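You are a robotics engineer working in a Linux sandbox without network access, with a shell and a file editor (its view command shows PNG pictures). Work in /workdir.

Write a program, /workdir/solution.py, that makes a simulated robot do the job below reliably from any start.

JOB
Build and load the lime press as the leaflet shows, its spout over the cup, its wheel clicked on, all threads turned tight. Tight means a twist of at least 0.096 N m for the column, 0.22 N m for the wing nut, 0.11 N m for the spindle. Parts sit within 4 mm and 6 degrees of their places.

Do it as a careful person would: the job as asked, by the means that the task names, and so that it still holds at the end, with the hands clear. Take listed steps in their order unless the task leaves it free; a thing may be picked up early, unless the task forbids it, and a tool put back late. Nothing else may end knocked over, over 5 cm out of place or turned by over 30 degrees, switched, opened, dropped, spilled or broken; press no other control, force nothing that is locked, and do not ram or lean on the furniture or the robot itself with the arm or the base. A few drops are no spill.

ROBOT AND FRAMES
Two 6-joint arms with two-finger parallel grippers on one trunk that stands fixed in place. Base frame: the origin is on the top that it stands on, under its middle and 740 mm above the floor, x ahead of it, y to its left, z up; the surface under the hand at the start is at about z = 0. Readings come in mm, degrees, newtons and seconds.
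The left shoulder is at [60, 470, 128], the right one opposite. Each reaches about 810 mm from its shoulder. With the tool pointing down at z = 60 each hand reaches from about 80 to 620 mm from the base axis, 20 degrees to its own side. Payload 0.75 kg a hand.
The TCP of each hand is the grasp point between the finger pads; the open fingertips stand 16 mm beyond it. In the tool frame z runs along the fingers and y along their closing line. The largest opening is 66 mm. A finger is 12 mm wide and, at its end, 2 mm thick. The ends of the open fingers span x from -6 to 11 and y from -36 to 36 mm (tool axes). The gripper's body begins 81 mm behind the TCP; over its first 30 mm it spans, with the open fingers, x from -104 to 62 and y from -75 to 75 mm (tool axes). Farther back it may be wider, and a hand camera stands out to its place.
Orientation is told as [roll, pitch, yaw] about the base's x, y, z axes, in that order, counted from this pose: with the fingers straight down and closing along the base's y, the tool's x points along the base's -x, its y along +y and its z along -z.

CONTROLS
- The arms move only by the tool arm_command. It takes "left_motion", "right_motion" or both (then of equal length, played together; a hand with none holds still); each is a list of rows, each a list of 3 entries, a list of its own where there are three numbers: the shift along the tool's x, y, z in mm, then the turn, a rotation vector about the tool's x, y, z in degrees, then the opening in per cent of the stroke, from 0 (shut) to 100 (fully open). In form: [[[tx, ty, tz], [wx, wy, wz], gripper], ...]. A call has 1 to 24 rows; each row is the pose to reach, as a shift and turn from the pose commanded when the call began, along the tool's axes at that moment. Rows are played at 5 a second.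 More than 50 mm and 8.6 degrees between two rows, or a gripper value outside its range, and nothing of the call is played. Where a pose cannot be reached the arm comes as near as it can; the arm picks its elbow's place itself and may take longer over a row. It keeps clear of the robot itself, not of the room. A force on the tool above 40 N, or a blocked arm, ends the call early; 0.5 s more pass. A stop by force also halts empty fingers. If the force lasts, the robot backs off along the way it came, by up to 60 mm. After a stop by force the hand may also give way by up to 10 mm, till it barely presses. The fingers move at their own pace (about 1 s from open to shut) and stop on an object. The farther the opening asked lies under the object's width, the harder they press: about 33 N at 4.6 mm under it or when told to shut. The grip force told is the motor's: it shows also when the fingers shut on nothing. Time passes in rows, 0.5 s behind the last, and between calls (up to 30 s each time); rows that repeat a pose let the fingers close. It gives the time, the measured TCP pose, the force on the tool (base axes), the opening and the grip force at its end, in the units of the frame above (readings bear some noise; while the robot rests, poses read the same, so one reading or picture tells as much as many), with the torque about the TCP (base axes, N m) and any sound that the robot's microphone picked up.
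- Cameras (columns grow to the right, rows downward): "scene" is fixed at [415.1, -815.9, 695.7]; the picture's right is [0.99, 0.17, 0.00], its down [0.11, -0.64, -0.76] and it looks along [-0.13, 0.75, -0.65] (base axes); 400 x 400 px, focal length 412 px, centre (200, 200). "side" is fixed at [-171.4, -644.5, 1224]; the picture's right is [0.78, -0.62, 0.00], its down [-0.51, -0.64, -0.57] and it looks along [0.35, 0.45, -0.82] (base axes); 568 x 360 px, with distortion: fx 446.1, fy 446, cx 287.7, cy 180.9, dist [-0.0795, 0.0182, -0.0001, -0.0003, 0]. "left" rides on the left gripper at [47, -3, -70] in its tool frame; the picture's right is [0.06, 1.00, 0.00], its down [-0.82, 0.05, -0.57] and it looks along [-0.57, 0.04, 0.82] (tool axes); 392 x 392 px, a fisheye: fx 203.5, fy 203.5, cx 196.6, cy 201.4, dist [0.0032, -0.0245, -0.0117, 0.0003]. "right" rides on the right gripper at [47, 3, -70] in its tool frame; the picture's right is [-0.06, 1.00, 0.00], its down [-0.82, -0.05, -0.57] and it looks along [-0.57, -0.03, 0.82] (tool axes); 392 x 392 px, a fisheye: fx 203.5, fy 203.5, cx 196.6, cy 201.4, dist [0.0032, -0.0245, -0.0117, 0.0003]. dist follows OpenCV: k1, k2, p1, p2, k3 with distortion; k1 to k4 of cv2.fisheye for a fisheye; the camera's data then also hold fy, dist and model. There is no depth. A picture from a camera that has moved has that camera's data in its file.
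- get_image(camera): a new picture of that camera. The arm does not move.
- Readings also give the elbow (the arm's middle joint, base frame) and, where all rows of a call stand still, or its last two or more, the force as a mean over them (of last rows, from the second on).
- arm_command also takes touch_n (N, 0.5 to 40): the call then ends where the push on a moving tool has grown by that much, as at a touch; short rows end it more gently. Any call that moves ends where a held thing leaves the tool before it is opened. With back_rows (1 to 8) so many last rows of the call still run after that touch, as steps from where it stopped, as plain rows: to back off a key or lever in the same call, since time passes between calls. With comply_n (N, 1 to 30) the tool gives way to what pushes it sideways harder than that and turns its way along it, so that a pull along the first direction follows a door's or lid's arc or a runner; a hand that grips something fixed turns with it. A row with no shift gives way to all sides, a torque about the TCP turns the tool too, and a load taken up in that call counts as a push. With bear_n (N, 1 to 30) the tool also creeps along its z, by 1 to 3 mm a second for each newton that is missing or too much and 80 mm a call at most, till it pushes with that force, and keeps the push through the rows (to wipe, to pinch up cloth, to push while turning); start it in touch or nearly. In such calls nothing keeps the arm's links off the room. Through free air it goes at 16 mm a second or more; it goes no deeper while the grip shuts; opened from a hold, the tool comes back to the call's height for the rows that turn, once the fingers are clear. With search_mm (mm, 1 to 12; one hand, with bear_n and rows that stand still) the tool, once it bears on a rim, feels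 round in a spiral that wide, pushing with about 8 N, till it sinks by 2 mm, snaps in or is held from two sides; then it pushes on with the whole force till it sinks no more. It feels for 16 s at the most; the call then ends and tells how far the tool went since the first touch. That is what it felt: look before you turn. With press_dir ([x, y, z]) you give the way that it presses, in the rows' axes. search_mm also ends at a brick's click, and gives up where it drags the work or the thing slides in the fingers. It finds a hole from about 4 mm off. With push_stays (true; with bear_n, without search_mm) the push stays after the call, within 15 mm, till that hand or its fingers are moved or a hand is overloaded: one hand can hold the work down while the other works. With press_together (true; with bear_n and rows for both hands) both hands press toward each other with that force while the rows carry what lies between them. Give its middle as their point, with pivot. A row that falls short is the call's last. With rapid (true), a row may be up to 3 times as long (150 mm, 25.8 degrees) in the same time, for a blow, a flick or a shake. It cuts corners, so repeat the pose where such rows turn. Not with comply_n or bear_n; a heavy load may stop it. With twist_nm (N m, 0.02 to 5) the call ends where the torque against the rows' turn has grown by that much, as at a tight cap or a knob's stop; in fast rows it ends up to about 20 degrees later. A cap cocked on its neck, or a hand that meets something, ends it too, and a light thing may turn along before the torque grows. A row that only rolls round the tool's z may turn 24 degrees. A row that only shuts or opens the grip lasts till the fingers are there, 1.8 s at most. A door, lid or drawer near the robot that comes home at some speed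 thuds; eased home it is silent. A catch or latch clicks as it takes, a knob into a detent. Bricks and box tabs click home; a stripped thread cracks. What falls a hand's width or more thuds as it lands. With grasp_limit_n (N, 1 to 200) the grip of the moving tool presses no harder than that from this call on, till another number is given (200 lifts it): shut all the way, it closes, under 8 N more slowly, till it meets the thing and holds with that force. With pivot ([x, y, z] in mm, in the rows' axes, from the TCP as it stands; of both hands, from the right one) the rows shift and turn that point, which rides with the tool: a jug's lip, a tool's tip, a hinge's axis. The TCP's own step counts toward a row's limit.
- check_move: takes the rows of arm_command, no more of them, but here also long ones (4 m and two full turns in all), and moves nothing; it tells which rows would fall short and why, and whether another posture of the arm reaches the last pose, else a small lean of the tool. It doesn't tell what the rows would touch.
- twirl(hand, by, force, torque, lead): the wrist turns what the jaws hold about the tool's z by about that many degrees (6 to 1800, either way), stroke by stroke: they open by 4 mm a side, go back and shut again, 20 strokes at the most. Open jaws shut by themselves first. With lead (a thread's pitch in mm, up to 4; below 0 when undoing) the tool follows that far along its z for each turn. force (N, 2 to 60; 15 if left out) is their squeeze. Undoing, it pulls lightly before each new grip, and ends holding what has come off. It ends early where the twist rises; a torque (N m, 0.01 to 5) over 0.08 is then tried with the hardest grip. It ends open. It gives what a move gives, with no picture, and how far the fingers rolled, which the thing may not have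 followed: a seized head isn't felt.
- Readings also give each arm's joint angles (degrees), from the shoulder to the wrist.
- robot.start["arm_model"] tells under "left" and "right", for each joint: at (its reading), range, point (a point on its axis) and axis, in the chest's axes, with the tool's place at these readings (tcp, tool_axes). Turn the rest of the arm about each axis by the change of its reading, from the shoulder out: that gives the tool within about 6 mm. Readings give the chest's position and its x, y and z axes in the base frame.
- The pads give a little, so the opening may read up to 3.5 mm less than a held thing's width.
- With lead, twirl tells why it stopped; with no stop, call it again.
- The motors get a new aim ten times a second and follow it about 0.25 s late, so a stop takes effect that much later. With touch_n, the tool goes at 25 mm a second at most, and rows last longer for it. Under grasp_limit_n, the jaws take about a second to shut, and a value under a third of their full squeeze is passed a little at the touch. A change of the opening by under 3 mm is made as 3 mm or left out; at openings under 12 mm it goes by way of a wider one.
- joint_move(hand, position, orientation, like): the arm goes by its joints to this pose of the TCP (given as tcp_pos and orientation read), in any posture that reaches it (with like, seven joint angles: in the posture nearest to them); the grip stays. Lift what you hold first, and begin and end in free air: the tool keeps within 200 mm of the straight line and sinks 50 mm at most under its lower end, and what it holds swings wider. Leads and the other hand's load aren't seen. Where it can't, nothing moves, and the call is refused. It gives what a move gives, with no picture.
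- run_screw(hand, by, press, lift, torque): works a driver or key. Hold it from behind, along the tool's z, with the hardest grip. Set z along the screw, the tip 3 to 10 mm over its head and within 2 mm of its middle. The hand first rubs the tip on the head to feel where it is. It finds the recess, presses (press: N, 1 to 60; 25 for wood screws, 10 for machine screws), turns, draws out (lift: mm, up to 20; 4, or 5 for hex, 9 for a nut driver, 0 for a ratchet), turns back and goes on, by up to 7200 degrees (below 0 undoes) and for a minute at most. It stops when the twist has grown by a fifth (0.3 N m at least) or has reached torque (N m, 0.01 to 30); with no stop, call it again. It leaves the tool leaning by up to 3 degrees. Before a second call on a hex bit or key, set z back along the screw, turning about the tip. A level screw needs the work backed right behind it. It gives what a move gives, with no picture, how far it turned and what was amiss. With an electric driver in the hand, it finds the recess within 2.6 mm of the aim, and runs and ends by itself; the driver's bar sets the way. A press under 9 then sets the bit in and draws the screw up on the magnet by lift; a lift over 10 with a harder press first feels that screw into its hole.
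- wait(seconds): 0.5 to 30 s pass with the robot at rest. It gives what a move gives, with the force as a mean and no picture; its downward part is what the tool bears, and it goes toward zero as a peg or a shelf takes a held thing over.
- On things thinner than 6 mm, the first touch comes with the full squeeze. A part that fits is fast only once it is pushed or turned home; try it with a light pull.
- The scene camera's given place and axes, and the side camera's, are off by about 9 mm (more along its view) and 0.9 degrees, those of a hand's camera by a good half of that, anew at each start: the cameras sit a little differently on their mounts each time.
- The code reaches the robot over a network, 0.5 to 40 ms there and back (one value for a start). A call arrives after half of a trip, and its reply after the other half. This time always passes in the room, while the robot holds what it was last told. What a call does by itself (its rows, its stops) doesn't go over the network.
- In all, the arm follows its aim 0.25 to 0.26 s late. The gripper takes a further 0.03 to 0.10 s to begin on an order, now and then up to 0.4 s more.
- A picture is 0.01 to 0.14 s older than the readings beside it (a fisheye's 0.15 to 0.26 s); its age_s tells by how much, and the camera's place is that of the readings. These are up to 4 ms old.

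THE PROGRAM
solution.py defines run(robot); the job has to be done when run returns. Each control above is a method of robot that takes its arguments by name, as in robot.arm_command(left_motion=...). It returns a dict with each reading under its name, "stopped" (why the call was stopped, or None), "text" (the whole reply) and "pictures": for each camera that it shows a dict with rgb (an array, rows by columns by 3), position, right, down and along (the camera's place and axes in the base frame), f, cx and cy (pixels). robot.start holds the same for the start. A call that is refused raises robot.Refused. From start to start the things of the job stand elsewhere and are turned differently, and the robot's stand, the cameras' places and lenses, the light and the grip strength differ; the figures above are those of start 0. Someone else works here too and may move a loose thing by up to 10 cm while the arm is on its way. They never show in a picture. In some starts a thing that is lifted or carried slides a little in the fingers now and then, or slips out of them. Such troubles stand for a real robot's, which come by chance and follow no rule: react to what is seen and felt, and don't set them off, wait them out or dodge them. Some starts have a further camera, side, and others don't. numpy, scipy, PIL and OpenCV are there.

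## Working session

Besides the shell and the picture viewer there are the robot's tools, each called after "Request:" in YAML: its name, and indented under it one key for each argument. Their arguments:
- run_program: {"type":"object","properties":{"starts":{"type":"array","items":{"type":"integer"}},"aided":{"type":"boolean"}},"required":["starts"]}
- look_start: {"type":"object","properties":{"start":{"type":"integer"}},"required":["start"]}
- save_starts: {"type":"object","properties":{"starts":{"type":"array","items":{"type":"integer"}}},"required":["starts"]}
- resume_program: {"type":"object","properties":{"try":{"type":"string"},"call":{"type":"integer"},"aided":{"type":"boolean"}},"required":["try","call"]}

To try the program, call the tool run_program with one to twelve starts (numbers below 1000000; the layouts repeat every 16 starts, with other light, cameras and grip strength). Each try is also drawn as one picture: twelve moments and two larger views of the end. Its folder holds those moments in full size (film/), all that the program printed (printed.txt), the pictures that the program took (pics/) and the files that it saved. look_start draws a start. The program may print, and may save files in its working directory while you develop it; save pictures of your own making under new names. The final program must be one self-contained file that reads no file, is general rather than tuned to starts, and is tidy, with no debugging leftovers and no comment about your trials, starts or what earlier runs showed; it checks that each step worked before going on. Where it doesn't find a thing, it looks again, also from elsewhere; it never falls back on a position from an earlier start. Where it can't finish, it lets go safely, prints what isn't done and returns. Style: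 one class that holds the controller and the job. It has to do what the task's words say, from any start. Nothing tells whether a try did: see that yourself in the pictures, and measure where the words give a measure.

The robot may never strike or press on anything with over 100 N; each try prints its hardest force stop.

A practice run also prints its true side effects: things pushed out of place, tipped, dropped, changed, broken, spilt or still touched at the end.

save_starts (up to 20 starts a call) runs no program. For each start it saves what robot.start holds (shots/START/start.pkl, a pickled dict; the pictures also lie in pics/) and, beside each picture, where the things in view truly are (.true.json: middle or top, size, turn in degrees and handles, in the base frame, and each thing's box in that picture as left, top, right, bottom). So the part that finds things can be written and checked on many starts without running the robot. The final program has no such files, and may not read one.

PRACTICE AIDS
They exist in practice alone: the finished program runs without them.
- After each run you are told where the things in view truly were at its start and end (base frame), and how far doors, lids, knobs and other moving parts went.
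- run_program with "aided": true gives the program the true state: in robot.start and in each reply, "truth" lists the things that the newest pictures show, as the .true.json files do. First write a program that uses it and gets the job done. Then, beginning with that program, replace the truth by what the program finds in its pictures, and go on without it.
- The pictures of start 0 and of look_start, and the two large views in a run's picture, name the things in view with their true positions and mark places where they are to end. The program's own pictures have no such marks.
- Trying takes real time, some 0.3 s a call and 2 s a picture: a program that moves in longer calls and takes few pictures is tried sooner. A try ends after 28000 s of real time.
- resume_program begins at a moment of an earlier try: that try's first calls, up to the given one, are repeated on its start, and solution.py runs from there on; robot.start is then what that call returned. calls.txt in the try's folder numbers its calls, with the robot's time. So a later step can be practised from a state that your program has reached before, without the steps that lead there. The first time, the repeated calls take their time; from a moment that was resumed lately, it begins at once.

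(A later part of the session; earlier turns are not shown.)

Request:
run_program:
  starts: [16,17,18,20,21,23,24,25,27,28,30,31]
  aided: true

```text
start 16: the program ran to its end; ended at 1159 s after 692 calls; force stops 0; side effects: none; picture: runs/033_start16/film.png
truly, at the start (base frame, mm): red press base middle [306.0, -30.0, 30.0], turned -90.0 degrees; blue juice cup middle [201.0, 385.0, 18.0], turned -132.0 degrees; juice pan middle [424.0, 347.0, 21.0], turned -123.0 degrees; black drain disc middle [278.0, 328.0, 14.0], turned -166.0 degrees; steel basket middle [445.0, 132.0, 41.0], turned 180.0 degrees; lime slice middle [122.0, 271.0, 6.0], turned -13.0 degrees; lime slice middle [226.0, 148.0, 16.0], turned 130.0 degrees; wooden plunger middle [313.0, 165.0, 38.0], turned -90.0 degrees; red crossbar middle [349.0, -287.0, 31.0], turned -89.0 degrees; washer middle [282.0, -199.0, 22.0], turned -89.0 degrees; washer middle [222.0, -200.0, 22.0], turned -89.0 degrees; column middle [417.0, -201.0, 94.0], turned -89.0 degrees; wing nut middle [387.0, -327.0, 18.0], turned 55.0 degrees; column middle [418.0, -261.0, 94.0], turned -89.0 degrees; wing nut middle [192.0, -387.0, 18.0], turned -53.0 degrees; spindle middle [544.0, -387.0, 12.0], turned -58.0 degrees
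truly, at the end (base frame, mm): red press base middle [306.0, -30.0, 30.0], turned -90.0 degrees; blue juice cup middle [259.0, -31.0, 36.0], turned -132.0 degrees; juice pan middle [320.0, -29.0, 66.0], turned -93.0 degrees; black drain disc middle [329.0, -30.0, 67.0], turned 166.0 degrees; steel basket middle [458.0, 127.0, 38.0], turned -180.0 degrees; lime slice middle [122.0, 271.0, 6.0], turned -13.0 degrees; lime slice middle [226.0, 148.0, 16.0], turned 130.0 degrees; wooden plunger middle [313.0, 165.0, 38.0], turned -90.0 degrees; red crossbar middle [349.0, -287.0, 31.0], turned -89.0 degrees; washer middle [282.0, -199.0, 22.0], turned -89.0 degrees; washer middle [222.0, -200.0, 22.0], turned -89.0 degrees; column middle [417.0, -201.0, 94.0], turned -89.0 degrees; wing nut middle [387.0, -327.0, 18.0], turned 55.0 degrees; column middle [418.0, -261.0, 94.0], turned -89.0 degrees; wing nut middle [192.0, -387.0, 18.0], turned -53.0 degrees; spindle middle [544.0, -387.0, 12.0], turned -58.0 degrees
, 0.94] support 0.33 colour 0.01
the basket is not to be found.
                                                                                                                                                                                                                                                                                                                                                                                                                                                                                                                                                                                                                                                                                                                                                                                                                                                                                                                                                                                                                                                                                                                                                                                                                                                                                                                                                       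                                                                                                                                                                                                                                                                                                                                                                                                                                                                                                                                                                                                                                                                                                                                                                                                                                                                                                                                                                                                                                                                                                                                         
FAILED the basket cannot be fitted

start 17: the program ran to its end; ended at 2261 s after 1768 calls; force stops 0; side effects: none; picture: runs/033_start17/film.png
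truly, at the start (base frame, mm): red press base middle [356.0, -30.0, 30.0], turned -90.0 degrees; blue juice cup middle [185.0, 343.0, 18.0], turned -59.0 degrees; juice pan middle [503.0, 354.0, 19.0], turned -152.0 degrees; black drain disc middle [394.0, 328.0, 14.0], turned -31.0 degrees; steel basket middle [493.0, 156.0, 41.0], turned -81.0 degrees; lime slice middle [254.0, 371.0, 6.0], turned -82.0 degrees; lime slice middle [276.0, 148.0, 16.0], turned 130.0 degrees; wooden plunger middle [363.0, 165.0, 38.0], turned -90.0 degrees; red crossbar middle [401.0, -285.0, 31.0], turned -90.0 degrees; washer middle [336.0, -197.0, 22.0], turned -90.0 degrees; washer middle [276.0, -197.0, 22.0], turned -90.0 degrees; column middle [471.0, -200.0, 94.0], turned -90.0 degrees; wing nut middle [515.0, -272.0, 9.0], turned 1.0 degrees; column middle [471.0, -260.0, 94.0], turned -90.0 degrees; wing nut middle [232.0, -394.0, 11.0], turned 102.0 degrees; spindle middle [457.0, -131.0, 12.0], turned 102.0 degrees
truly, at the end (base frame, mm): red press base middle [357.0, -31.0, 30.0], turned -89.0 degrees; blue juice cup middle [311.0, -31.0, 36.0], turned -74.0 degrees; juice pan middle [370.0, -30.0, 66.0], turned -89.0 degrees; black drain disc middle [379.0, -30.0, 67.0], turned -67.0 degrees; steel basket middle [379.0, -30.0, 94.0], turned -113.0 degrees; lime slice middle [379.0, -30.0, 77.0], turned 44.0 degrees; lime slice middle [380.0, -31.0, 89.0], turned -95.0 degrees; wooden plunger middle [380.0, -30.0, 123.0], turned -120.0 degrees; red crossbar middle [379.0, -29.0, 165.0], turned -89.0 degrees; washer middle [382.0, -101.0, 170.0], turned 2.0 degrees; column middle [379.0, 40.0, 102.0], turned -61.0 degrees; wing nut middle [381.0, -100.0, 181.0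], turned 37.0 degrees; column middle [381.0, -100.0, 102.0], turned -75.0 degrees; wing nut middle [379.0, 40.0, 181.0], turned -127.0 degrees; spindle middle [379.0, -29.0, 191.0], turned -128.0 degrees; black hand wheel middle [379.0, -29.0, 229.0], turned -2.0 degrees
  0. ]
TRUE wheel  [([357.0, -31.0, 30.0], -89.0, 0)]
== mark 1767 t=2257 wall=2542 wheel
                                                                                                                                                                                                                                                                                                                                                                                                                                                                                                                                                                                                                                                                                                                                                                                                                                                                                                                                                                                                                                                                                                                                                                                                                                                                                                                                                                                                                                                                                                                                                                                                                                                                                                                                                                                                                                                                                                                                                                                                                                                                                                                     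                                                                                                                                                                                                                                                                                                                                                                           
ALL DONE

start 18: the program ran to its end; ended at 1738 s after 1269 calls; force stops 0; side effects: none; picture: runs/033_start18/film.png
truly, at the start (base frame, mm): red press base middle [306.0, -30.0, 30.0], turned -90.0 degrees; blue juice cup middle [221.0, 305.0, 28.0], turned -90.0 degrees; juice pan middle [436.0, 291.0, 24.0], turned 146.0 degrees; black drain disc middle [292.0, 307.0, 14.0], turned -100.0 degrees; steel basket middle [415.0, 165.0, 41.0], turned -63.0 degrees; lime slice middle [127.0, 263.0, 6.0], turned -168.0 degrees; lime slice middle [226.0, 148.0, 16.0], turned 130.0 degrees; wooden plunger middle [313.0, 165.0, 38.0], turned -90.0 degrees; red crossbar middle [346.0, -291.0, 31.0], turned -94.0 degrees; washer middle [287.0, -199.0, 22.0], turned -94.0 degrees; washer middle [227.0, -195.0, 22.0], turned -94.0 degrees; column middle [421.0, -211.0, 94.0], turned -94.0 degrees; wing nut middle [282.0, -267.0, 20.0], turned -94.0 degrees; column middle [417.0, -271.0, 94.0], turned -94.0 degrees; wing nut middle [203.0, -370.0, 18.0], turned -89.0 degrees; spindle middle [453.0, -307.0, 15.0], turned 51.0 degrees
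truly, at the end (base frame, mm): red press base middle [306.0, -30.0, 30.0], turned -90.0 degrees; blue juice cup middle [259.0, -29.0, 36.0], turned -104.0 degrees; juice pan middle [320.0, -30.0, 66.0], turned -91.0 degrees; black drain disc middle [330.0, -31.0, 67.0], turned -129.0 degrees; steel basket middle [330.0, -31.0, 94.0], turned -77.0 degrees; lime slice middle [330.0, -30.0, 89.0], turned -158.0 degrees; lime slice middle [331.0, -30.0, 77.0], turned 128.0 degrees; wooden plunger middle [330.0, -32.0, 123.0], turned -93.0 degrees; red crossbar middle [329.0, -29.0, 165.0], turned -90.0 degrees; washer middle [329.0, 39.0, 170.0], turned -74.0 degrees; washer middle [328.0, -100.0, 170.0], turned -105.0 degrees; column middle [329.0, 40.0, 102.0], turned -66.0 degrees; wing nut middle [328.0, -100.0, 181.0], turned 140.0 degrees; column middle [328.0, -100.0, 102.0], turned -64.0 degrees; wing nut middle [329.0, 40.0, 181.0], turned -127.0 degrees; spindle middle [329.0, -29.0, 191.0], turned 128.0 degrees
  0. ]
TRUE wheel  [([306.0, -30.0, 30.0], -90.0, 0)]
== mark 1268 t=1734 wall=2135 wheel
                                                                                                                                                                                                                                                                                                                                                                                                                                                                                                                                                                                                                                                                                                                                                                                                                                                                                                                                                                                                                                                                                                                                                                                                                                                                                                                       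                                                                                                                                                                                                                                                                                                                                                                                                                                                                                                                                                                                                                                                                                                                                                                                                                                                                                                                                                                                                                                                                                                                                                                         
ALL DONE

start 20: the program ran to its end; ended at 1110 s after 856 calls; force stops 0; side effects: none; picture: runs/033_start20/film.png
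truly, at the start (base frame, mm): red press base middle [355.0, 70.0, 30.0], turned -90.0 degrees; blue juice cup middle [193.0, 352.0, 18.0], turned -63.0 degrees; juice pan middle [499.0, 379.0, 24.0], turned -110.0 degrees; black drain disc middle [346.0, 397.0, 14.0], turned -90.0 degrees; steel basket middle [487.0, 239.0, 41.0], turned -10.0 degrees; lime slice middle [276.0, 323.0, 16.0], turned 90.0 degrees; lime slice middle [276.0, 248.0, 16.0], turned 130.0 degrees; wooden plunger middle [363.0, 265.0, 38.0], turned -90.0 degrees; red crossbar middle [394.0, -181.0, 31.0], turned -93.0 degrees; washer middle [333.0, -90.0, 22.0], turned -93.0 degrees; washer middle [273.0, -87.0, 22.0], turned -93.0 degrees; column middle [468.0, -99.0, 94.0], turned -93.0 degrees; wing nut middle [424.0, -58.0, 9.0], turned 23.0 degrees; column middle [465.0, -159.0, 94.0], turned -93.0 degrees; wing nut middle [200.0, -265.0, 8.0], turned -157.0 degrees; spindle middle [543.0, -168.0, 12.0], turned 80.0 degrees
truly, at the end (base frame, mm): red press base middle [355.0, 70.0, 30.0], turned -90.0 degrees; blue juice cup middle [309.0, 71.0, 36.0], turned -46.0 degrees; juice pan middle [369.0, 71.0, 66.0], turned -90.0 degrees; black drain disc middle [378.0, 71.0, 67.0], turned -89.0 degrees; steel basket middle [379.0, 70.0, 94.0], turned -33.0 degrees; lime slice middle [378.0, 72.0, 89.0], turned 71.0 degrees; lime slice middle [378.0, 72.0, 77.0], turned 125.0 degrees; wooden plunger middle [379.0, 69.0, 123.0], turned -106.0 degrees; red crossbar middle [395.0, -181.0, 31.0], turned -91.0 degrees; washer middle [333.0, -90.0, 22.0], turned -93.0 degrees; washer middle [273.0, -87.0, 22.0], turned -93.0 degrees; column middle [542.0, -92.0, 69.0], turned -93.0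 degrees; wing nut middle [261.0, -179.0, 20.0], turned 66.0 degrees; column middle [465.0, -159.0, 94.0], turned -93.0 degrees; wing nut middle [200.0, -265.0, 8.0], turned -157.0 degrees; spindle middle [543.0, -168.0, 12.0], turned 80.0 degrees
0, 1.0] support 0.07 colour 0.39
the column is not to be found.
                                                                                                                                                                                                                                                                                                                                                                                                                                                                                                                                                                                                                                                                                                                                                                                                                                                                                                                                                                                                                                                                                                                                                                                                                                                                                                                                                                                                                                                                                                                                                                                                                                                                                                                                                                                                                                                                                                                                                                                                                                                                                                                                                                        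                                                                                                                                                                                                                                                                                                                        
FAILED the column cannot be fitted

start 21: the program ran to its end; ended at 1859 s after 1357 calls; force stops 0; side effects: none; picture: runs/033_start21/film.png
truly, at the start (base frame, mm): red press base middle [355.0, 20.0, 30.0], turned -90.0 degrees; blue juice cup middle [219.0, 339.0, 18.0], turned 103.0 degrees; juice pan middle [483.0, 345.0, 24.0], turned 178.0 degrees; black drain disc middle [357.0, 340.0, 14.0], turned -94.0 degrees; steel basket middle [481.0, 173.0, 41.0], turned 82.0 degrees; lime slice middle [270.0, 463.0, 6.0], turned 81.0 degrees; lime slice middle [277.0, 195.0, 16.0], turned 126.0 degrees; wooden plunger middle [365.0, 207.0, 38.0], turned -94.0 degrees; red crossbar middle [401.0, -235.0, 31.0], turned -90.0 degrees; washer middle [336.0, -147.0, 22.0], turned -90.0 degrees; washer middle [276.0, -147.0, 22.0], turned -90.0 degrees; column middle [471.0, -150.0, 94.0], turned -90.0 degrees; wing nut middle [440.0, -308.0, 18.0], turned -87.0 degrees; column middle [471.0, -210.0, 94.0], turned -90.0 degrees; wing nut middle [276.0, -215.0, 20.0], turned -90.0 degrees; spindle middle [402.0, -416.0, 12.0], turned 124.0 degrees
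truly, at the end (base frame, mm): red press base middle [355.0, 20.0, 30.0], turned -90.0 degrees; blue juice cup middle [310.0, 20.0, 36.0], turned 118.0 degrees; juice pan middle [369.0, 22.0, 66.0], turned -91.0 degrees; black drain disc middle [378.0, 21.0, 67.0], turned -137.0 degrees; steel basket middle [379.0, 20.0, 94.0], turned 51.0 degrees; lime slice middle [378.0, 19.0, 89.0], turned 22.0 degrees; lime slice middle [377.0, 19.0, 77.0], turned 111.0 degrees; wooden plunger middle [379.0, 20.0, 123.0], turned -112.0 degrees; red crossbar middle [377.0, 21.0, 165.0], turned 90.0 degrees; washer middle [378.0, 90.0, 170.0], turned -179.0 degrees; washer middle [378.0, -49.0, 170.0], turned -98.0 degrees; column middle [378.0, 90.0, 102.0], turned -59.0 degrees; wing nut middle [378.0, 90.0, 181.0], turned -146.0 degrees; column middle [378.0, -50.0, 102.0], turned -60.0 degrees; wing nut middle [378.0, -50.0, 181.0], turned -42.0 degrees; spindle middle [377.0, 21.0, 191.0], turned -74.0 degrees
3  0. ]
TRUE wheel  [([355.0, 20.0, 30.0], -90.0, 0)]
== mark 1356 t=1856 wall=2220 wheel
                                                                                                                                                                                                                                                                                                                                                                                                                                                                                                                                                                                                                                                                                                                                                                                                                                                                                                                                                                                                                                                                                                                                                                                                                                                                                                                                        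                                                                                                                                                                                                                                                                                                                                                                                                                                                                                                                                                                                                                                                                                                                                                                                                                                                                                                                                                                                                                                                                                                                                                        
ALL DONE

start 23: the program ran to its end; ended at 1918 s after 1449 calls; force stops 0; side effects: none; picture: runs/033_start23/film.png
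truly, at the start (base frame, mm): red press base middle [356.0, -80.0, 30.0], turned -90.0 degrees; blue juice cup middle [233.0, 335.0, 18.0], turned -98.0 degrees; juice pan middle [512.0, 224.0, 22.0], turned -135.0 degrees; black drain disc middle [346.0, 247.0, 14.0], turned -90.0 degrees; steel basket middle [477.0, 98.0, 41.0], turned 134.0 degrees; lime slice middle [193.0, 197.0, 6.0], turned 86.0 degrees; lime slice middle [276.0, 98.0, 16.0], turned 130.0 degrees; wooden plunger middle [363.0, 115.0, 38.0], turned -90.0 degrees; red crossbar middle [400.0, -361.0, 31.0], turned -86.0 degrees; washer middle [329.0, -278.0, 22.0], turned -86.0 degrees; washer middle [269.0, -282.0, 22.0], turned -86.0 degrees; column middle [463.0, -271.0, 94.0], turned -86.0 degrees; wing nut middle [334.0, -345.0, 20.0], turned -86.0 degrees; column middle [468.0, -330.0, 94.0], turned -86.0 degrees; wing nut middle [272.0, -453.0, 18.0], turned 3.0 degrees; spindle middle [519.0, -377.0, 19.0], turned -21.0 degrees
truly, at the end (base frame, mm): red press base middle [355.0, -80.0, 30.0], turned -90.0 degrees; blue juice cup middle [309.0, -79.0, 36.0], turned -112.0 degrees; juice pan middle [368.0, -79.0, 66.0], turned -91.0 degrees; steel basket middle [378.0, -78.0, 94.0], turned 125.0 degrees; lime slice middle [375.0, -80.0, 89.0], turned -66.0 degrees; lime slice middle [375.0, -79.0, 77.0], turned 105.0 degrees; wooden plunger middle [378.0, -79.0, 123.0], turned -102.0 degrees; red crossbar middle [378.0, -81.0, 165.0], turned -89.0 degrees; washer middle [378.0, -9.0, 170.0], turned -46.0 degrees; washer middle [378.0, -150.0, 170.0], turned -77.0 degrees; column middle [378.0, -10.0, 102.0], turned -71.0 degrees; wing nut middle [378.0, -150.0, 181.0], turned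 -55.0 degrees; column middle [378.0, -150.0, 102.0], turned -57.0 degrees; wing nut middle [378.0, -10.0, 181.0], turned -32.0 degrees; spindle middle [378.0, -81.0, 191.0], turned 139.0 degrees; black hand wheel middle [378.0, -81.0, 229.0], turned 151.0 degrees
  0. ]
TRUE wheel  [([355.0, -80.0, 30.0], -90.0, 0)]
== mark 1448 t=1915 wall=2381 wheel
                                                                                                                                                                                                                                                                                                                                                                                                                                                                                                                                                                                                                                                                                                                                                                                                                                                                                                                                                                                                                                                                                                                                                                                                                                                                                                                                                                                                                                                                                                                                                                                                                                                                                                                                                                                                                                                                                                                                                                                                                                                                                                                             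                                                                                                                                                                                                                                                                                                                                                                   
ALL DONE

start 24: the program ran to its end; ended at 1976 s after 1424 calls; force stops 0; side effects: none; picture: runs/033_start24/film.png
truly, at the start (base frame, mm): red press base middle [355.0, 20.0, 30.0], turned -90.0 degrees; blue juice cup middle [266.0, 416.0, 18.0], turned 77.0 degrees; juice pan middle [521.0, 360.0, 18.0], turned 106.0 degrees; black drain disc middle [335.0, 366.0, 14.0], turned -90.0 degrees; steel basket middle [478.0, 226.0, 41.0], turned -164.0 degrees; lime slice middle [160.0, 298.0, 6.0], turned -79.0 degrees; lime slice middle [269.0, 194.0, 16.0], turned 131.0 degrees; wooden plunger middle [356.0, 212.0, 38.0], turned -89.0 degrees; red crossbar middle [409.0, -250.0, 31.0], turned -94.0 degrees; washer middle [350.0, -157.0, 22.0], turned -94.0 degrees; washer middle [290.0, -153.0, 22.0], turned -94.0 degrees; column middle [485.0, -169.0, 94.0], turned -94.0 degrees; wing nut middle [346.0, -225.0, 20.0], turned -94.0 degrees; column middle [481.0, -229.0, 94.0], turned -94.0 degrees; wing nut middle [286.0, -221.0, 20.0], turned -94.0 degrees; spindle middle [411.0, -375.0, 19.0], turned -30.0 degrees
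truly, at the end (base frame, mm): red press base middle [357.0, 20.0, 30.0], turned -90.0 degrees; blue juice cup middle [311.0, 19.0, 36.0], turned 65.0 degrees; juice pan middle [370.0, 20.0, 66.0], turned -90.0 degrees; black drain disc middle [380.0, 21.0, 67.0], turned -134.0 degrees; steel basket middle [379.0, 20.0, 94.0], turned 165.0 degrees; lime slice middle [380.0, 18.0, 89.0], turned -86.0 degrees; lime slice middle [380.0, 18.0, 77.0], turned 126.0 degrees; wooden plunger middle [379.0, 19.0, 123.0], turned -108.0 degrees; red crossbar middle [380.0, 20.0, 165.0], turned -90.0 degrees; washer middle [381.0, 90.0, 170.0], turned -110.0 degrees; washer middle [379.0, -49.0, 170.0], turned -58.0 degrees; column middle [380.0, 90.0, 102.0], turned -78.0 degrees; wing nut middle [380.0, 90.0, 181.0], turned 139.0 degrees; column middle [379.0, -50.0, 102.0], turned -62.0 degrees; wing nut middle [379.0, -50.0, 181.0], turned -137.0 degrees; spindle middle [380.0, 20.0, 191.0], turned -96.0 degrees
8  0. ]
TRUE wheel  [([357.0, 20.0, 30.0], -90.0, 0)]
== mark 1423 t=1971 wall=2406 wheel
                                                                                                                                                                                                                                                                                                                                                                                                                                                                                                                                                                                                                                                                                                                                                                                                                                                                                                                                                                                                                                                                                                                                                                                                                                                                                                                                      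                                                                                                                                                                                                                                                                                                                                                                                                                                                                                                                                                                                                                                                                                                                                                                                                                                                                                                                                                                                                                                                                                                                                                          
ALL DONE

start 25: the program ran to its end; ended at 1819 s after 2015 calls; force stops 0; side effects: none; picture: runs/033_start25/film.png
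truly, at the start (base frame, mm): red press base middle [306.0, -30.0, 30.0], turned -90.0 degrees; blue juice cup middle [204.0, 346.0, 28.0], turned -47.0 degrees; juice pan middle [459.0, 328.0, 21.0], turned -133.0 degrees; black drain disc middle [333.0, 342.0, 14.0], turned -13.0 degrees; steel basket middle [424.0, 204.0, 41.0], turned -166.0 degrees; lime slice middle [135.0, 268.0, 6.0], turned 6.0 degrees; lime slice middle [223.0, 151.0, 16.0], turned 128.0 degrees; wooden plunger middle [311.0, 166.0, 38.0], turned -92.0 degrees; red crossbar middle [348.0, -305.0, 31.0], turned -90.0 degrees; washer middle [283.0, -217.0, 22.0], turned -90.0 degrees; washer middle [223.0, -216.0, 22.0], turned -90.0 degrees; column middle [418.0, -220.0, 94.0], turned -90.0 degrees; wing nut middle [283.0, -285.0, 20.0], turned -90.0 degrees; column middle [418.0, -280.0, 94.0], turned -90.0 degrees; wing nut middle [168.0, -410.0, 10.0], turned 86.0 degrees; spindle middle [423.0, -313.0, 22.0], turned 98.0 degrees
truly, at the end (base frame, mm): red press base middle [306.0, -30.0, 30.0], turned -90.0 degrees; blue juice cup middle [259.0, -30.0, 36.0], turned -31.0 degrees; juice pan middle [320.0, -30.0, 66.0], turned -93.0 degrees; black drain disc middle [329.0, -31.0, 67.0], turned -40.0 degrees; steel basket middle [329.0, -30.0, 94.0], turned 178.0 degrees; lime slice middle [331.0, -28.0, 89.0], turned 21.0 degrees; lime slice middle [330.0, -29.0, 77.0], turned 128.0 degrees; wooden plunger middle [331.0, -30.0, 123.0], turned -96.0 degrees; red crossbar middle [327.0, -29.0, 165.0], turned -90.0 degrees; washer middle [328.0, 41.0, 170.0], turned -26.0 degrees; washer middle [327.0, -99.0, 170.0], turned -105.0 degrees; column middle [328.0, 40.0, 102.0],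 turned -75.0 degrees; wing nut middle [328.0, -100.0, 181.0], turned -56.0 degrees; column middle [328.0, -100.0, 102.0], turned -59.0 degrees; wing nut middle [328.0, 40.0, 181.0], turned -158.0 degrees; spindle middle [327.0, -29.0, 191.0], turned 177.0 degrees
  0. ]
TRUE wheel  [([306.0, -30.0, 30.0], -90.0, 0)]
== mark 2014 t=1814 wall=2303 wheel
                                                                                                                                                                                                                                                                                                                                                                                                                                                                                                                                                                                                                                                                                                                                                                                                                                                                                                                                                                                                                                                                                                                                                                                                                                                                                                                                                                                                                                                                                                                                                                                                                                                                                                                                                                                                                                                                                                                                                                                                                                                                                                                             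                                                                                                                                                                                                                                                                                                                                                                   
ALL DONE

start 27: the program ran to its end; ended at 2131 s after 1539 calls; force stops 0; side effects: none; picture: runs/033_start27/film.png
truly, at the start (base frame, mm): red press base middle [356.0, 20.0, 30.0], turned -90.0 degrees; blue juice cup middle [262.0, 419.0, 18.0], turned 0.0 degrees; juice pan middle [496.0, 355.0, 24.0], turned -46.0 degrees; black drain disc middle [354.0, 370.0, 14.0], turned 5.0 degrees; steel basket middle [470.0, 215.0, 41.0], turned -98.0 degrees; lime slice middle [193.0, 381.0, 6.0], turned -63.0 degrees; lime slice middle [276.0, 198.0, 16.0], turned 130.0 degrees; wooden plunger middle [363.0, 215.0, 38.0], turned -90.0 degrees; red crossbar middle [406.0, -253.0, 31.0], turned -89.0 degrees; washer middle [339.0, -166.0, 22.0], turned -89.0 degrees; washer middle [279.0, -167.0, 22.0], turned -89.0 degrees; column middle [474.0, -166.0, 94.0], turned -89.0 degrees; wing nut middle [393.0, -368.0, 18.0], turned -5.0 degrees; column middle [475.0, -226.0, 94.0], turned -89.0 degrees; wing nut middle [230.0, -301.0, 8.0], turned -20.0 degrees; spindle middle [517.0, -293.0, 15.0], turned -104.0 degrees
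truly, at the end (base frame, mm): red press base middle [356.0, 20.0, 30.0], turned -90.0 degrees; blue juice cup middle [310.0, 19.0, 36.0], turned -14.0 degrees; juice pan middle [369.0, 21.0, 66.0], turned -90.0 degrees; black drain disc middle [378.0, 21.0, 67.0], turned -39.0 degrees; steel basket middle [379.0, 20.0, 94.0], turned -129.0 degrees; lime slice middle [380.0, 21.0, 89.0], turned 34.0 degrees; lime slice middle [380.0, 20.0, 77.0], turned 132.0 degrees; wooden plunger middle [380.0, 19.0, 123.0], turned -105.0 degrees; red crossbar middle [378.0, 20.0, 165.0], turned -90.0 degrees; washer middle [378.0, 91.0, 170.0], turned 133.0 degrees; column middle [378.0, 90.0, 102.0], turned -61.0 degrees; wing nut middle [378.0, 90.0, 181.0], turned 143.0 degrees; column middle [378.0, -50.0, 102.0], turned -60.0 degrees; wing nut middle [378.0, -50.0, 181.0], turned 51.0 degrees; spindle middle [378.0, 20.0, 191.0], turned -158.0 degrees; black hand wheel middle [378.0, 20.0, 229.0], turned 58.0 degrees
4  0. ]
TRUE wheel  [([356.0, 20.0, 30.0], -90.0, 0)]
== mark 1538 t=2128 wall=2477 wheel
                                                                                                                                                                                                                                                                                                                                                                                                                                                                                                                                                                                                                                                                                                                                                                                                                                                                                                                                                                                                                                                                                                                                                                                                                                                                                                                                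                                                                                                                                                                                                                                                                                                                                                                                                                                                                                                                                                                                                                                                                                                                                                                                                                                                                                                                                                                                                                                                                                                                                                                
ALL DONE

start 28: the program ran to its end; ended at 1968 s after 1485 calls; force stops 0; side effects: none; picture: runs/033_start28/film.png
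truly, at the start (base frame, mm): red press base middle [306.0, -30.0, 30.0], turned -90.0 degrees; blue juice cup middle [178.0, 389.0, 18.0], turned 44.0 degrees; juice pan middle [436.0, 301.0, 24.0], turned 24.0 degrees; black drain disc middle [292.0, 334.0, 14.0], turned -4.0 degrees; steel basket middle [428.0, 186.0, 41.0], turned 17.0 degrees; lime slice middle [115.0, 243.0, 6.0], turned -149.0 degrees; lime slice middle [226.0, 148.0, 16.0], turned 130.0 degrees; wooden plunger middle [313.0, 165.0, 38.0], turned -90.0 degrees; red crossbar middle [351.0, -285.0, 31.0], turned -90.0 degrees; washer middle [286.0, -197.0, 22.0], turned -90.0 degrees; washer middle [226.0, -197.0, 22.0], turned -90.0 degrees; column middle [421.0, -200.0, 94.0], turned -90.0 degrees; wing nut middle [325.0, -418.0, 8.0], turned -62.0 degrees; column middle [421.0, -260.0, 94.0], turned -90.0 degrees; wing nut middle [173.0, -399.0, 8.0], turned -157.0 degrees; spindle middle [460.0, -383.0, 16.0], turned 72.0 degrees
truly, at the end (base frame, mm): red press base middle [305.0, -30.0, 30.0], turned -90.0 degrees; blue juice cup middle [259.0, -30.0, 36.0], turned 43.0 degrees; juice pan middle [319.0, -29.0, 66.0], turned -89.0 degrees; black drain disc middle [327.0, -28.0, 67.0], turned -35.0 degrees; steel basket middle [328.0, -29.0, 94.0], turned -13.0 degrees; lime slice middle [328.0, -27.0, 89.0], turned -131.0 degrees; lime slice middle [327.0, -28.0, 77.0], turned 128.0 degrees; wooden plunger middle [329.0, -30.0, 123.0], turned -111.0 degrees; red crossbar middle [329.0, -30.0, 165.0], turned -90.0 degrees; washer middle [327.0, -100.0, 170.0], turned -3.0 degrees; washer middle [327.0, 40.0, 170.0], turned -43.0 degrees; column middle [328.0, 40.0, 102.0], turned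 -80.0 degrees; wing nut middle [328.0, -100.0, 181.0], turned 143.0 degrees; column middle [328.0, -100.0, 102.0], turned -60.0 degrees; wing nut middle [328.0, 40.0, 181.0], turned -132.0 degrees; spindle middle [329.0, -30.0, 191.0], turned -47.0 degrees
, 21.0], -90.0, 0) [([305.0, -30.0, 30.0], -90.0, 0)]
== mark 1484 t=1965 wall=2406 wheel
                                                                                                                                                                                                                                                                                                                                                                                                                                                                                                                                                                                                                                                                                                                                                                                                                                                                                                                                                                                                                                                                                                                                                                                                                                                                                                                                                                                                                                                                                                                                                                                                                                                                                                                                                                                                                                                                                                                                                                                                                                                                                                                                    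                                                                                                                                                                                                                                                                                                                                                            
ALL DONE

start 30: the program ran to its end; ended at 1262 s after 947 calls; force stops 0; side effects: none; picture: runs/033_start30/film.png
truly, at the start (base frame, mm): red press base middle [356.0, -80.0, 30.0], turned -90.0 degrees; blue juice cup middle [267.0, 311.0, 23.0], turned 94.0 degrees; juice pan middle [496.0, 308.0, 18.0], turned 164.0 degrees; black drain disc middle [368.0, 299.0, 13.0], turned 130.0 degrees; steel basket middle [463.0, 201.0, 41.0], turned 96.0 degrees; lime slice middle [276.0, 173.0, 16.0], turned 90.0 degrees; lime slice middle [276.0, 98.0, 16.0], turned 130.0 degrees; wooden plunger middle [363.0, 115.0, 38.0], turned -90.0 degrees; red crossbar middle [401.0, -340.0, 31.0], turned -86.0 degrees; washer middle [330.0, -257.0, 22.0], turned -86.0 degrees; washer middle [270.0, -261.0, 22.0], turned -86.0 degrees; column middle [465.0, -251.0, 94.0], turned -86.0 degrees; wing nut middle [335.0, -325.0, 20.0], turned -86.0 degrees; column middle [469.0, -311.0, 94.0], turned -86.0 degrees; wing nut middle [275.0, -329.0, 20.0], turned -86.0 degrees; spindle middle [475.0, -357.0, 22.0], turned 7.0 degrees
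truly, at the end (base frame, mm): red press base middle [356.0, -80.0, 30.0], turned -90.0 degrees; blue juice cup middle [311.0, -80.0, 36.0], turned -34.0 degrees; juice pan middle [369.0, -79.0, 66.0], turned -87.0 degrees; black drain disc middle [378.0, -80.0, 67.0], turned -2.0 degrees; steel basket middle [379.0, -80.0, 94.0], turned 33.0 degrees; lime slice middle [379.0, -81.0, 77.0], turned 53.0 degrees; lime slice middle [377.0, -81.0, 89.0], turned 100.0 degrees; wooden plunger middle [380.0, -80.0, 123.0], turned -102.0 degrees; red crossbar middle [401.0, -340.0, 31.0], turned -86.0 degrees; washer middle [330.0, -257.0, 22.0], turned -86.0 degrees; washer middle [270.0, -261.0, 22.0], turned -86.0 degrees; column middle [350.0, -281.0, 35.0], turned -28.0 degrees; wing nut middle [335.0, -325.0, 20.0], turned -86.0 degrees; column middle [469.0, -311.0, 94.0], turned -86.0 degrees; wing nut middle [275.0, -329.0, 20.0], turned -86.0 degrees; spindle middle [475.0, -357.0, 22.0], turned 7.0 degrees
0, 1.0] support 0.08 colour 0.53
the column is not to be found.
                                                                                                                                                                                                                                                                                                                                                                                                                                                                                                                                                                                                                                                                                                                                                                                                                                                                                                                                                                                                                                                                                                                                                                                                                                                                                                                                                          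                                                                                                                                                                                                                                                                                                                                                                                                                                                                                                                                                                                                                                                                                                                                                                                                                                                                                                                                                                                                                                                                                                                                      
FAILED the column cannot be fitted

start 31: the program ran to its end; ended at 1967 s after 1459 calls; force stops 0; side effects: none; picture: runs/033_start31/film.png
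truly, at the start (base frame, mm): red press base middle [356.0, 20.0, 30.0], turned -90.0 degrees; blue juice cup middle [254.0, 393.0, 28.0], turned 119.0 degrees; juice pan middle [514.0, 350.0, 22.0], turned -26.0 degrees; black drain disc middle [346.0, 347.0, 14.0], turned -90.0 degrees; steel basket middle [452.0, 230.0, 41.0], turned -91.0 degrees; lime slice middle [168.0, 306.0, 6.0], turned -152.0 degrees; lime slice middle [276.0, 198.0, 16.0], turned 130.0 degrees; wooden plunger middle [363.0, 215.0, 38.0], turned -90.0 degrees; red crossbar middle [400.0, -244.0, 31.0], turned -91.0 degrees; washer middle [338.0, -154.0, 22.0], turned -91.0 degrees; washer middle [278.0, -153.0, 22.0], turned -91.0 degrees; column middle [473.0, -161.0, 94.0], turned -91.0 degrees; wing nut middle [456.0, -370.0, 9.0], turned 154.0 degrees; column middle [471.0, -221.0, 94.0], turned -91.0 degrees; wing nut middle [276.0, -221.0, 20.0], turned -91.0 degrees; spindle middle [471.0, -265.0, 22.0], turned -29.0 degrees
truly, at the end (base frame, mm): red press base middle [355.0, 20.0, 30.0], turned -90.0 degrees; blue juice cup middle [310.0, 20.0, 36.0], turned 117.0 degrees; juice pan middle [368.0, 22.0, 66.0], turned -90.0 degrees; black drain disc middle [377.0, 22.0, 67.0], turned -118.0 degrees; steel basket middle [378.0, 22.0, 94.0], turned -118.0 degrees; lime slice middle [377.0, 22.0, 89.0], turned -143.0 degrees; lime slice middle [377.0, 20.0, 77.0], turned 126.0 degrees; wooden plunger middle [379.0, 22.0, 123.0], turned -105.0 degrees; red crossbar middle [377.0, 22.0, 165.0], turned -89.0 degrees; washer middle [379.0, -50.0, 170.0], turned -75.0 degrees; washer middle [377.0, 91.0, 170.0], turned -60.0 degrees; column middle [377.0, 91.0, 102.0], turned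 -77.0 degrees; wing nut middle [377.0, 91.0, 181.0], turned -128.0 degrees; column middle [378.0, -49.0, 102.0], turned -78.0 degrees; wing nut middle [378.0, -49.0, 181.0], turned -129.0 degrees; spindle middle [377.0, 22.0, 191.0], turned -151.0 degrees
7  0. ]
TRUE wheel  [([355.0, 20.0, 30.0], -90.0, 0)]
== mark 1458 t=1962 wall=2295 wheel
                                                                                                                                                                                                                                                                                                                                                                                                                                                                                                                                                                                                                                                                                                                                                                                                                                                                                                                                                                                                                                                                                                                                                                                                                                                                                                                                                                                                                                                                                                                                                                                                                                                                                                                                                                                                                                                                                                                                                                                                                                                                                                                                     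                                                                                                                                                                                                                                                                                                                                                           
ALL DONE
```

```bash
cd /workdir; for s in 16 20 30; do echo "=== $s"; if [ $s = 16 ]; then k=disc; else k=plunger; fi; awk "/== mark.* $k/{f=1} f" runs/033_start$s/printed.txt | grep -v '^ *$' | cut -c1-170 | head -24; done
```

```text
=== 16
== mark 184 t=244 wall=272 disc
  measure basket [449.4 136.6  38.4] [0.01, -0.01, 1.0] support 0.51 colour 0.39
  plan basket left lean 10 w 58.4 cost 3
  last look 0.58 0.76 [ 0.2  0.  -0.6  0.6  0.1 -0.1] [ 0.8 -1.1 -1.  -0.5 -0.4 -0.1]
  grasp [ 0.1  0.4 -0.5 -0.3 -0.  -0.1] w 58.4 f 19.3 [-3.5, 1.7, -0.5]
  [200 265s] stopped in row 5 (left hand): the held thing left the tool
the basket has slipped out of the fingers.
  measure basket [358.8  42.1  40.5] [-0.01, 1.0, 0.01] support 0.28 colour 0.08
  measure basket [265.1 140.2  33.7] [-0.0, -1.0, -0.01] support 0.36 colour 0.04
  measure basket [358.4  42.   39.1] [0.0, -1.0, -0.01] support 0.29 colour 0.00
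  measure basket [302.8 140.9  35.9] [1.0, 0.01, 0.02] support 0.27 colour 0.04
  measure basket [263.4  60.2  48.3] [1.0, -0.0, -0.01] support 0.39 colour 0.01
  measure basket [336.8 140.9  35.3] [1.0, -0.0, -0.02] support 0.30 colour 0.01
  measure basket [366.2  52.7  56.2] [0.03, -0.17, 0.98] support 0.25 colour 0.01
  measure basket [275.7  50.1  41.1] [1.0, 0.01, -0.05] support 0.32 colour 0.00
  measure basket [358.   57.3  62.7] [-1.0, 0.01, 0.06] support 0.25 colour 0.02
  measure basket [483.5 525.8  28. ] [1.0, -0.0, 0.01] support 0.12 colour 0.00
  measure basket [416.2 436.8  25.2] [-0.47, 0.88, 0.04] support 0.16 colour 0.00
  measure basket [386.7 547.2  26.3] [1.0, 0.01, -0.02] support 0.21 colour 0.01
  measure basket [ 266.1 -101.6   42.1] [-1.0, 0.05, -0.05] support 0.31 colour 0.00
  measure basket [266.9 -99.2  38.4] [-1.0, -0.0, -0.02] support 0.31 colour 0.00
  measure basket [ 302.  -194.2   37.2] [0.02, 1.0, -0.01] support 0.34 colour 0.00
  measure basket [ 355.6 -113.8   50.6] [0.02, -1.0, -0.07] support 0.24 colour 0.00
  measure basket [ 261.3 -204.1   38.8] [0.04, -1.0, 0.02] support 0.28 colour 0.00
=== 20
== mark 384 t=500 wall=499 plunger
  measure column [ 469.6 -105.5   93.4] [0.0, -0.0, 1.0] support 0.72 colour 0.84
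  plan column right lean 46 w 19.2 cost 18
  last look 0.69 0.68 [-0.2  1.2 -0.5  0.3  0.1  0.2] [-0.4  0.3 -0.3  0.1  0.4  0. ]
  grasp [-0.2  1.  -2.1  0.   0.   0.5] w 17.6 f 32.8 [3.0, 3.2, 0.3]
  [403 530s] stopped in row 5 (right hand): the held thing left the tool
the column has slipped out of the fingers.
  measure column [ 478.5 -104.9   91.2] [0.0, -0.0, 1.0] support 0.25 colour 0.57
  measure column [ 478.5 -104.9   91.2] [0.0, -0.0, 1.0] support 0.25 colour 0.57
  measure column [435.3 -77.8  84. ] [-0.0, -0.01, 1.0] support 0.21 colour 0.40
  measure column [389.2 -61.   94.2] [-0.0, -0.0, 1.0] support 0.16 colour 0.12
  measure column [ 463.  -103.8   91.4] [-0.0, 0.0, 1.0] support 0.17 colour 0.00
  measure column [ 478.8 -160.3   86.3] [-0.0, -0.0, 1.0] support 0.24 colour 0.41
  measure column [332.9 -95.5  85.9] [-0.0, -0.0, 1.0] support 0.21 colour 0.34
  measure column [ 478.4 -114.2   92.1] [-0.0, 0.0, 1.0] support 0.26 colour 0.77
  measure column [ 371.8 -116.2   95.8] [-0.0, 0.0, 1.0] support 0.18 colour 0.25
  measure column [ 472.  -100.2   93.5] [-0.0, -0.01, 1.0] support 0.22 colour 0.36
  measure column [ 557.3 -189.1   96.4] [-0.0, 0.0, 1.0] support 0.19 colour 0.47
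  measure column [ 372.1 -102.3  102.3] [-0.0, 0.0, 1.0] support 0.19 colour 0.15
  measure column [445.1 527.8  97.9] [-0.0, 0.0, 1.0] support 0.02 colour 0.38
  measure column [615.2 408.1  83.3] [-0.0, 0.0, 1.0] support 0.24 colour 0.42
  measure column [571.6 392.9  93.3] [-0.0, 0.01, 1.0] support 0.13 colour 0.00
  measure column [466.4 538.2  81.7] [0.0, 0.0, 1.0] support 0.02 colour 0.09
  measure column [628.6 457.9  79.4] [-0.0, -0.0, 1.0] support 0.08 colour 0.77
=== 30
== mark 448 t=600 wall=578 plunger
  measure column [ 463.9 -250.8   95. ] [-0.01, -0.0, 1.0] support 0.53 colour 0.77
  plan column right lean 10 w 19.2 cost 3
  last look 0.49 0.42 [ 0.5  0.3  0.3  0.1 -0.2 -0.2] [-0.2  0.  -0.1 -0.   0.1 -0. ]
  grasp [-0.2  0.6 -0.9  0.  -0.   0. ] w 17.9 f 25.0 [-2.1, -1.9, 2.1]
  [463 619s] stopped in row 5 (right hand): the held thing left the tool
the column has slipped out of the fingers.
  measure column [ 475.5 -253.1   95.8] [0.0, 0.0, 1.0] support 0.11 colour 0.22
  measure column [ 475.5 -253.1   95.8] [0.0, 0.0, 1.0] support 0.11 colour 0.22
  measure column [ 390.4 -302.7   95.1] [-0.01, -0.0, 1.0] support 0.18 colour 0.12
  measure column [ 389.5 -296.    86.4] [-0.0, -0.0, 1.0] support 0.19 colour 0.24
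  measure column [ 462.3 -257.7   96.1] [0.0, 0.0, 1.0] support 0.18 colour 0.95
  measure column [ 221.4 -367.1   85.4] [0.0, 0.0, 1.0] support 0.09 colour 0.61
  measure column [ 371.8 -295.4  100.8] [-0.0, -0.0, 1.0] support 0.23 colour 0.47
  measure column [ 461.3 -242.4   92.6] [0.0, 0.0, 1.0] support 0.21 colour 0.82
  measure column [ 354.6 -282.9   19.9] [0.96, 0.27, -0.0] support 0.41 colour 0.67
  measure column [ 357.4 -293.1   19.5] [1.0, 0.1, 0.0] support 0.24 colour 0.41
  measure column [ 459.2 -247.    92.7] [-0.0, -0.0, 1.0] support 0.17 colour 0.99
  measure column [ 384.9 -252.9   14.8] [0.92, 0.38, 0.09] support 0.24 colour 0.43
  measure column [ 458.8 -256.8   95.1] [-0.0, -0.0, 1.0] support 0.12 colour 0.44
  measure column [ 350.6 -298.    19.7] [-1.0, -0.05, 0.0] support 0.23 colour 0.65
  measure column [ 313.  -304.8   14.9] [-1.0, 0.02, 0.09] support 0.15 colour 0.00
  measure column [ 463.7 -531.9   95.9] [-0.0, -0.0, 1.0] support 0.03 colour 0.00
  measure column [ 359.1 -448.2   89.6] [-0.0, 0.0, 1.0] support 0.22 colour 0.71
```

```bash
cd /workdir; for s in 17 18 21 23 24 25 27 28 31; do echo "=== $s"; grep -v '^ *$\|^  measure\|^  plan\|^  last look\|^  grasp\|^  hold\|^  poke\|^  inspect\|^  stroke\|^== mark\|^TRUE\|^  put\|^  wind\|^  tight\|^  press\|^  base True\|twist\|^  bar 0.[4-9]\|stand up\|^  board' runs/033_start$s/printed.txt | cut -c1-150 | head -20; done
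```

```text
=== 17
  centre [-0.   4.6 -0. ] [ 0.7  4.6 12. ]
the lime does not sit in its place.
  [386 477s] stopped in row 4 (left hand): the held thing left the tool
the plunger has slipped out of the fingers.
  [575 744s] stopped in row 3 (left hand): the torque grew by the amount asked
  [683 894s] stopped in row 16 (right hand): the torque grew by the amount asked
the nut is not in the fingers.
  missed 20.3 [ 0.5  0.9 -3.6]
  [1023 1375s] stopped in row 4 (left hand): the torque grew by the amount asked
  [1227 1678s] stopped in row 5 (right hand): the torque grew by the amount asked
  [1306 1739s] heard: thud
  missed 23.0 [-0.5 -0.1  3. ]
  missed 23.0 [-0.4 -1.1  2.5]
  missed 23.0 [-1.3 -2.5  4.4]
  missed 23.0 [ 0.3  1.5 -4.7]
  missed 23.2 [-0.8 -0.8 -2.4]
the spindle is not on its thread.
  nudge [0.3 1.  0. ] [ 448.1 -156.8   20.5] cost 161
  nudge [0. 1. 0.] [ 471.3 -128.3   20.5] cost 11
  nudge [0. 1. 0.] [ 469.1 -105.8   20.5] cost 171
=== 18
  [404 544s] stopped in row 16 (left hand): the torque grew by the amount asked
the column has slid off its stud.
  [559 746s] stopped in row 3 (right hand): the torque grew by the amount asked
  missed 20.4 [ 0.4  0.2 -4.9]
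  [920 1240s] stopped in row 3 (left hand): the torque grew by the amount asked
  bar 0.37 284 [-1.8  2.4  0.3 -0.8]
  [1104 1504s] stopped in row 5 (right hand): the torque grew by the amount asked
  [1212 1662s] stopped in row 16 (right hand): the torque grew by the amount asked
  [1260 1724s] heard: snap
ALL DONE
=== 21
  centre [-3.3 -3.3 -0. ] [-3.8 -3.1 11.2]
  centre [-3.  -3.5 -0. ] [-3.  -3.8 12.9]
  [498 655s] stopped in row 16 (left hand): the torque grew by the amount asked
  [623 828s] stopped in row 16 (right hand): the torque grew by the amount asked
the crossbar is not where it was seen.
  [948 1284s] stopped in row 4 (left hand): the torque grew by the amount asked
  [1143 1561s] stopped in row 3 (right hand): the torque grew by the amount asked
  [1289 1763s] stopped in row 13 (left hand): the torque grew by the amount asked
  [1348 1846s] heard: snap
ALL DONE
=== 23
  centre [ 3.5  3.  -0. ] [ 3.7  3.8 12.8]
  centre [-4.3 -1.7 -0. ] [-5.9 -0.5  9.9]
  [523 693s] stopped in row 3 (right hand): the torque grew by the amount asked
  [635 845s] stopped in row 16 (right hand): the torque grew by the amount asked
  missed 20.4 [-1.3 -1.  -8.1]
  missed 17.4 [-2.2  1.3 -5.1]
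  [1029 1384s] stopped in row 3 (right hand): the torque grew by the amount asked
  [1194 1612s] stopped in row 16 (right hand): the torque grew by the amount asked
  [1234 1658s] stopped in row 1 (right hand): the held thing left the tool
the spindle has slipped out of the fingers.
  [1389 1842s] stopped in row 16 (right hand): the torque grew by the amount asked
  [1440 1905s] heard: snap
ALL DONE
=== 24
  centre [-0.1  4.6 -0. ] [ 0.3  4.3 11.8]
  centre [-0.2 -4.6 -0. ] [-0.3 -2.6 10.6]
  [489 652s] stopped in row 3 (left hand): the torque grew by the amount asked
  [604 811s] stopped in row 16 (right hand): the torque grew by the amount asked
  [779 1040s] heard: thud / stopped in row 9 (right hand): the held thing left the tool
the nut has slipped out of the fingers.
  [980 1350s] stopped in row 13 (left hand): the torque grew by the amount asked
  not tight [0.03, 0.04, 0.06, 0.02, 0.04, 0.07] w 14.6 ([21.8, 70.4, 181.0], -167.0, 0)
  [1005 1380s] stopped in row 5 (left hand): the torque grew by the amount asked
  missed 20.4 [-0.7 -1.5 -3.6]
  [1199 1662s] stopped in row 3 (right hand): the torque grew by the amount asked
  [1357 1882s] stopped in row 10 (left hand): the torque grew by the amount asked
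  [1415 1961s] heard: snap
ALL DONE
=== 25
  [183 246s] stopped in row 4 (left hand): the held thing left the tool
the basket has slipped out of the fingers.
the column has slid off its stud.
  [478 635s] stopped in row 2 (left hand): the torque grew by the amount asked
  [590 791s] stopped in row 16 (right hand): the torque grew by the amount asked
  nudge [-0.3  1.   0. ] [ 178.6 -433.4   18.5] cost 1
  nudge [-0.3  1.   0. ] [ 171.3 -415.1   18.5] cost -2
  [1187 1011s] right hand out of reach, approached as far as the arm can: row 4 (row 4: the arm would meet the robot's body; short by 6.0 mm and 3.0 d
  [1188 1012s] right hand out of reach, approached as far as the arm can: row 1 (row 1: the arm would meet the robot's body; short by 9.0 mm and 1.0 d
  [1189 1012s] right hand out of reach, approached as far as the arm can: row 1 (row 1: the arm would meet the robot's body; short by 8.0 mm and 1.0 d
  [1190 1013s] right hand out of reach, approached as far as the arm can: row 1 (row 1: the arm would meet the robot's body; short by 8.0 mm and 1.0 d
  [1191 1014s] right hand out of reach, approached as far as the arm can: row 1 (row 1: the arm would meet the robot's body; short by 8.0 mm and 1.0 d
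  [1192 1014s] right hand out of reach, approached as far as the arm can: row 1 (row 1: the arm would meet the robot's body; short by 8.0 mm and 1.0 d
  [1193 1015s] right hand out of reach, approached as far as the arm can: row 1 (row 1: the arm would meet the robot's body; short by 8.0 mm and 1.0 d
  nudge [-0.5  0.9  0. ] [ 173.8 -405.5   18.5] cost -2
  [1651 1325s] stopped in row 3 (left hand): the torque grew by the amount asked
  [1825 1567s] stopped in row 4 (right hand): the torque grew by the amount asked
  [1952 1741s] stopped in row 3 (right hand): the torque grew by the amount asked
  [2006 1805s] heard: snap
ALL DONE
=== 27
  [186 254s] stopped in row 5 (left hand): the held thing left the tool
the basket has slipped out of the fingers.
  centre [ 4.5 -1.1 -0. ] [ 3.9 -0.9 10.1]
  centre [-3.9 -2.5 -0. ] [-5.  -2.2  9.4]
  centre [ 4.6  0.4 -0. ] [4.5 0.3 9.8]
  [591 791s] stopped in row 16 (left hand): the torque grew by the amount asked
  [714 964s] stopped in row 16 (right hand): the torque grew by the amount asked
the washer does not sit in its place.
  missed 20.8 [-1.4  1.2 -3.9]
  missed 20.3 [ 0.  -0.7 -4.1]
  missed 20.5 [-1.8  1.5 -4.9]
  [1081 1478s] stopped in row 3 (left hand): the torque grew by the amount asked
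  [1303 1801s] stopped in row 4 (right hand): the torque grew by the amount asked
  missed 25.5 [  2.   -1.4 -10.9]
  [1471 2040s] stopped in row 13 (left hand): the torque grew by the amount asked
  [1530 2118s] heard: snap
ALL DONE
=== 28
  centre [-1.3  4.4 -0. ] [-0.5  4.7 11.4]
  centre [ 1.4  4.4 -0. ] [ 1.8  5.  12.1]
the plunger does not sit in its place.
  [549 720s] stopped in row 3 (left hand): the torque grew by the amount asked
  [673 887s] stopped in row 2 (right hand): the torque grew by the amount asked
  [1019 1360s] stopped in row 3 (left hand): the torque grew by the amount asked
  [1242 1662s] stopped in row 7 (right hand): the torque grew by the amount asked
  not tight [0.1, 0.09, 0.13, 0.13, 0.13, 0.26, 0.18, 0.21, 0.23, 0.23, 0.24, 0.25, 0.24, 0.06, 0.13, 0.09, 0.09, 0.12, 0.19, 0.08, 0.11, 0.08, 0.08, 
  [1291 1715s] stopped in row 3 (right hand): the torque grew by the amount asked
  [1420 1887s] stopped in row 16 (right hand): the torque grew by the amount asked
  [1476 1956s] heard: snap
ALL DONE
=== 31
  centre [ 3.9  2.5 -0. ] [ 3.9  1.7 11.9]
  centre [-1.8 -4.3 -0. ] [-2.3 -4.8 12.8]
  [343 440s] stopped in row 5 (left hand): the held thing left the tool
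the lime has slipped out of the fingers.
  centre [-4.6  0.1 -0. ] [-4.5 -0.5 12.1]
  [593 754s] stopped in row 3 (left hand): the torque grew by the amount asked
  [698 896s] stopped in row 3 (right hand): the torque grew by the amount asked
  [1002 1328s] stopped in row 3 (left hand): the torque grew by the amount asked
  [1139 1512s] stopped in row 6 (right hand): the torque grew by the amount asked
  not tight [0.04, 0.02, 0.02, 0.06, 0.05, 0.05] w 14.8 ([23.0, -69.0, 185.0], -41.0, 0)
  [1223 1640s] stopped in row 11 (right hand): the torque grew by the amount asked
the spindle is not in the fingers.
  [1401 1887s] stopped in row 8 (left hand): the torque grew by the amount asked
  [1450 1953s] heard: snap
ALL DONE
```

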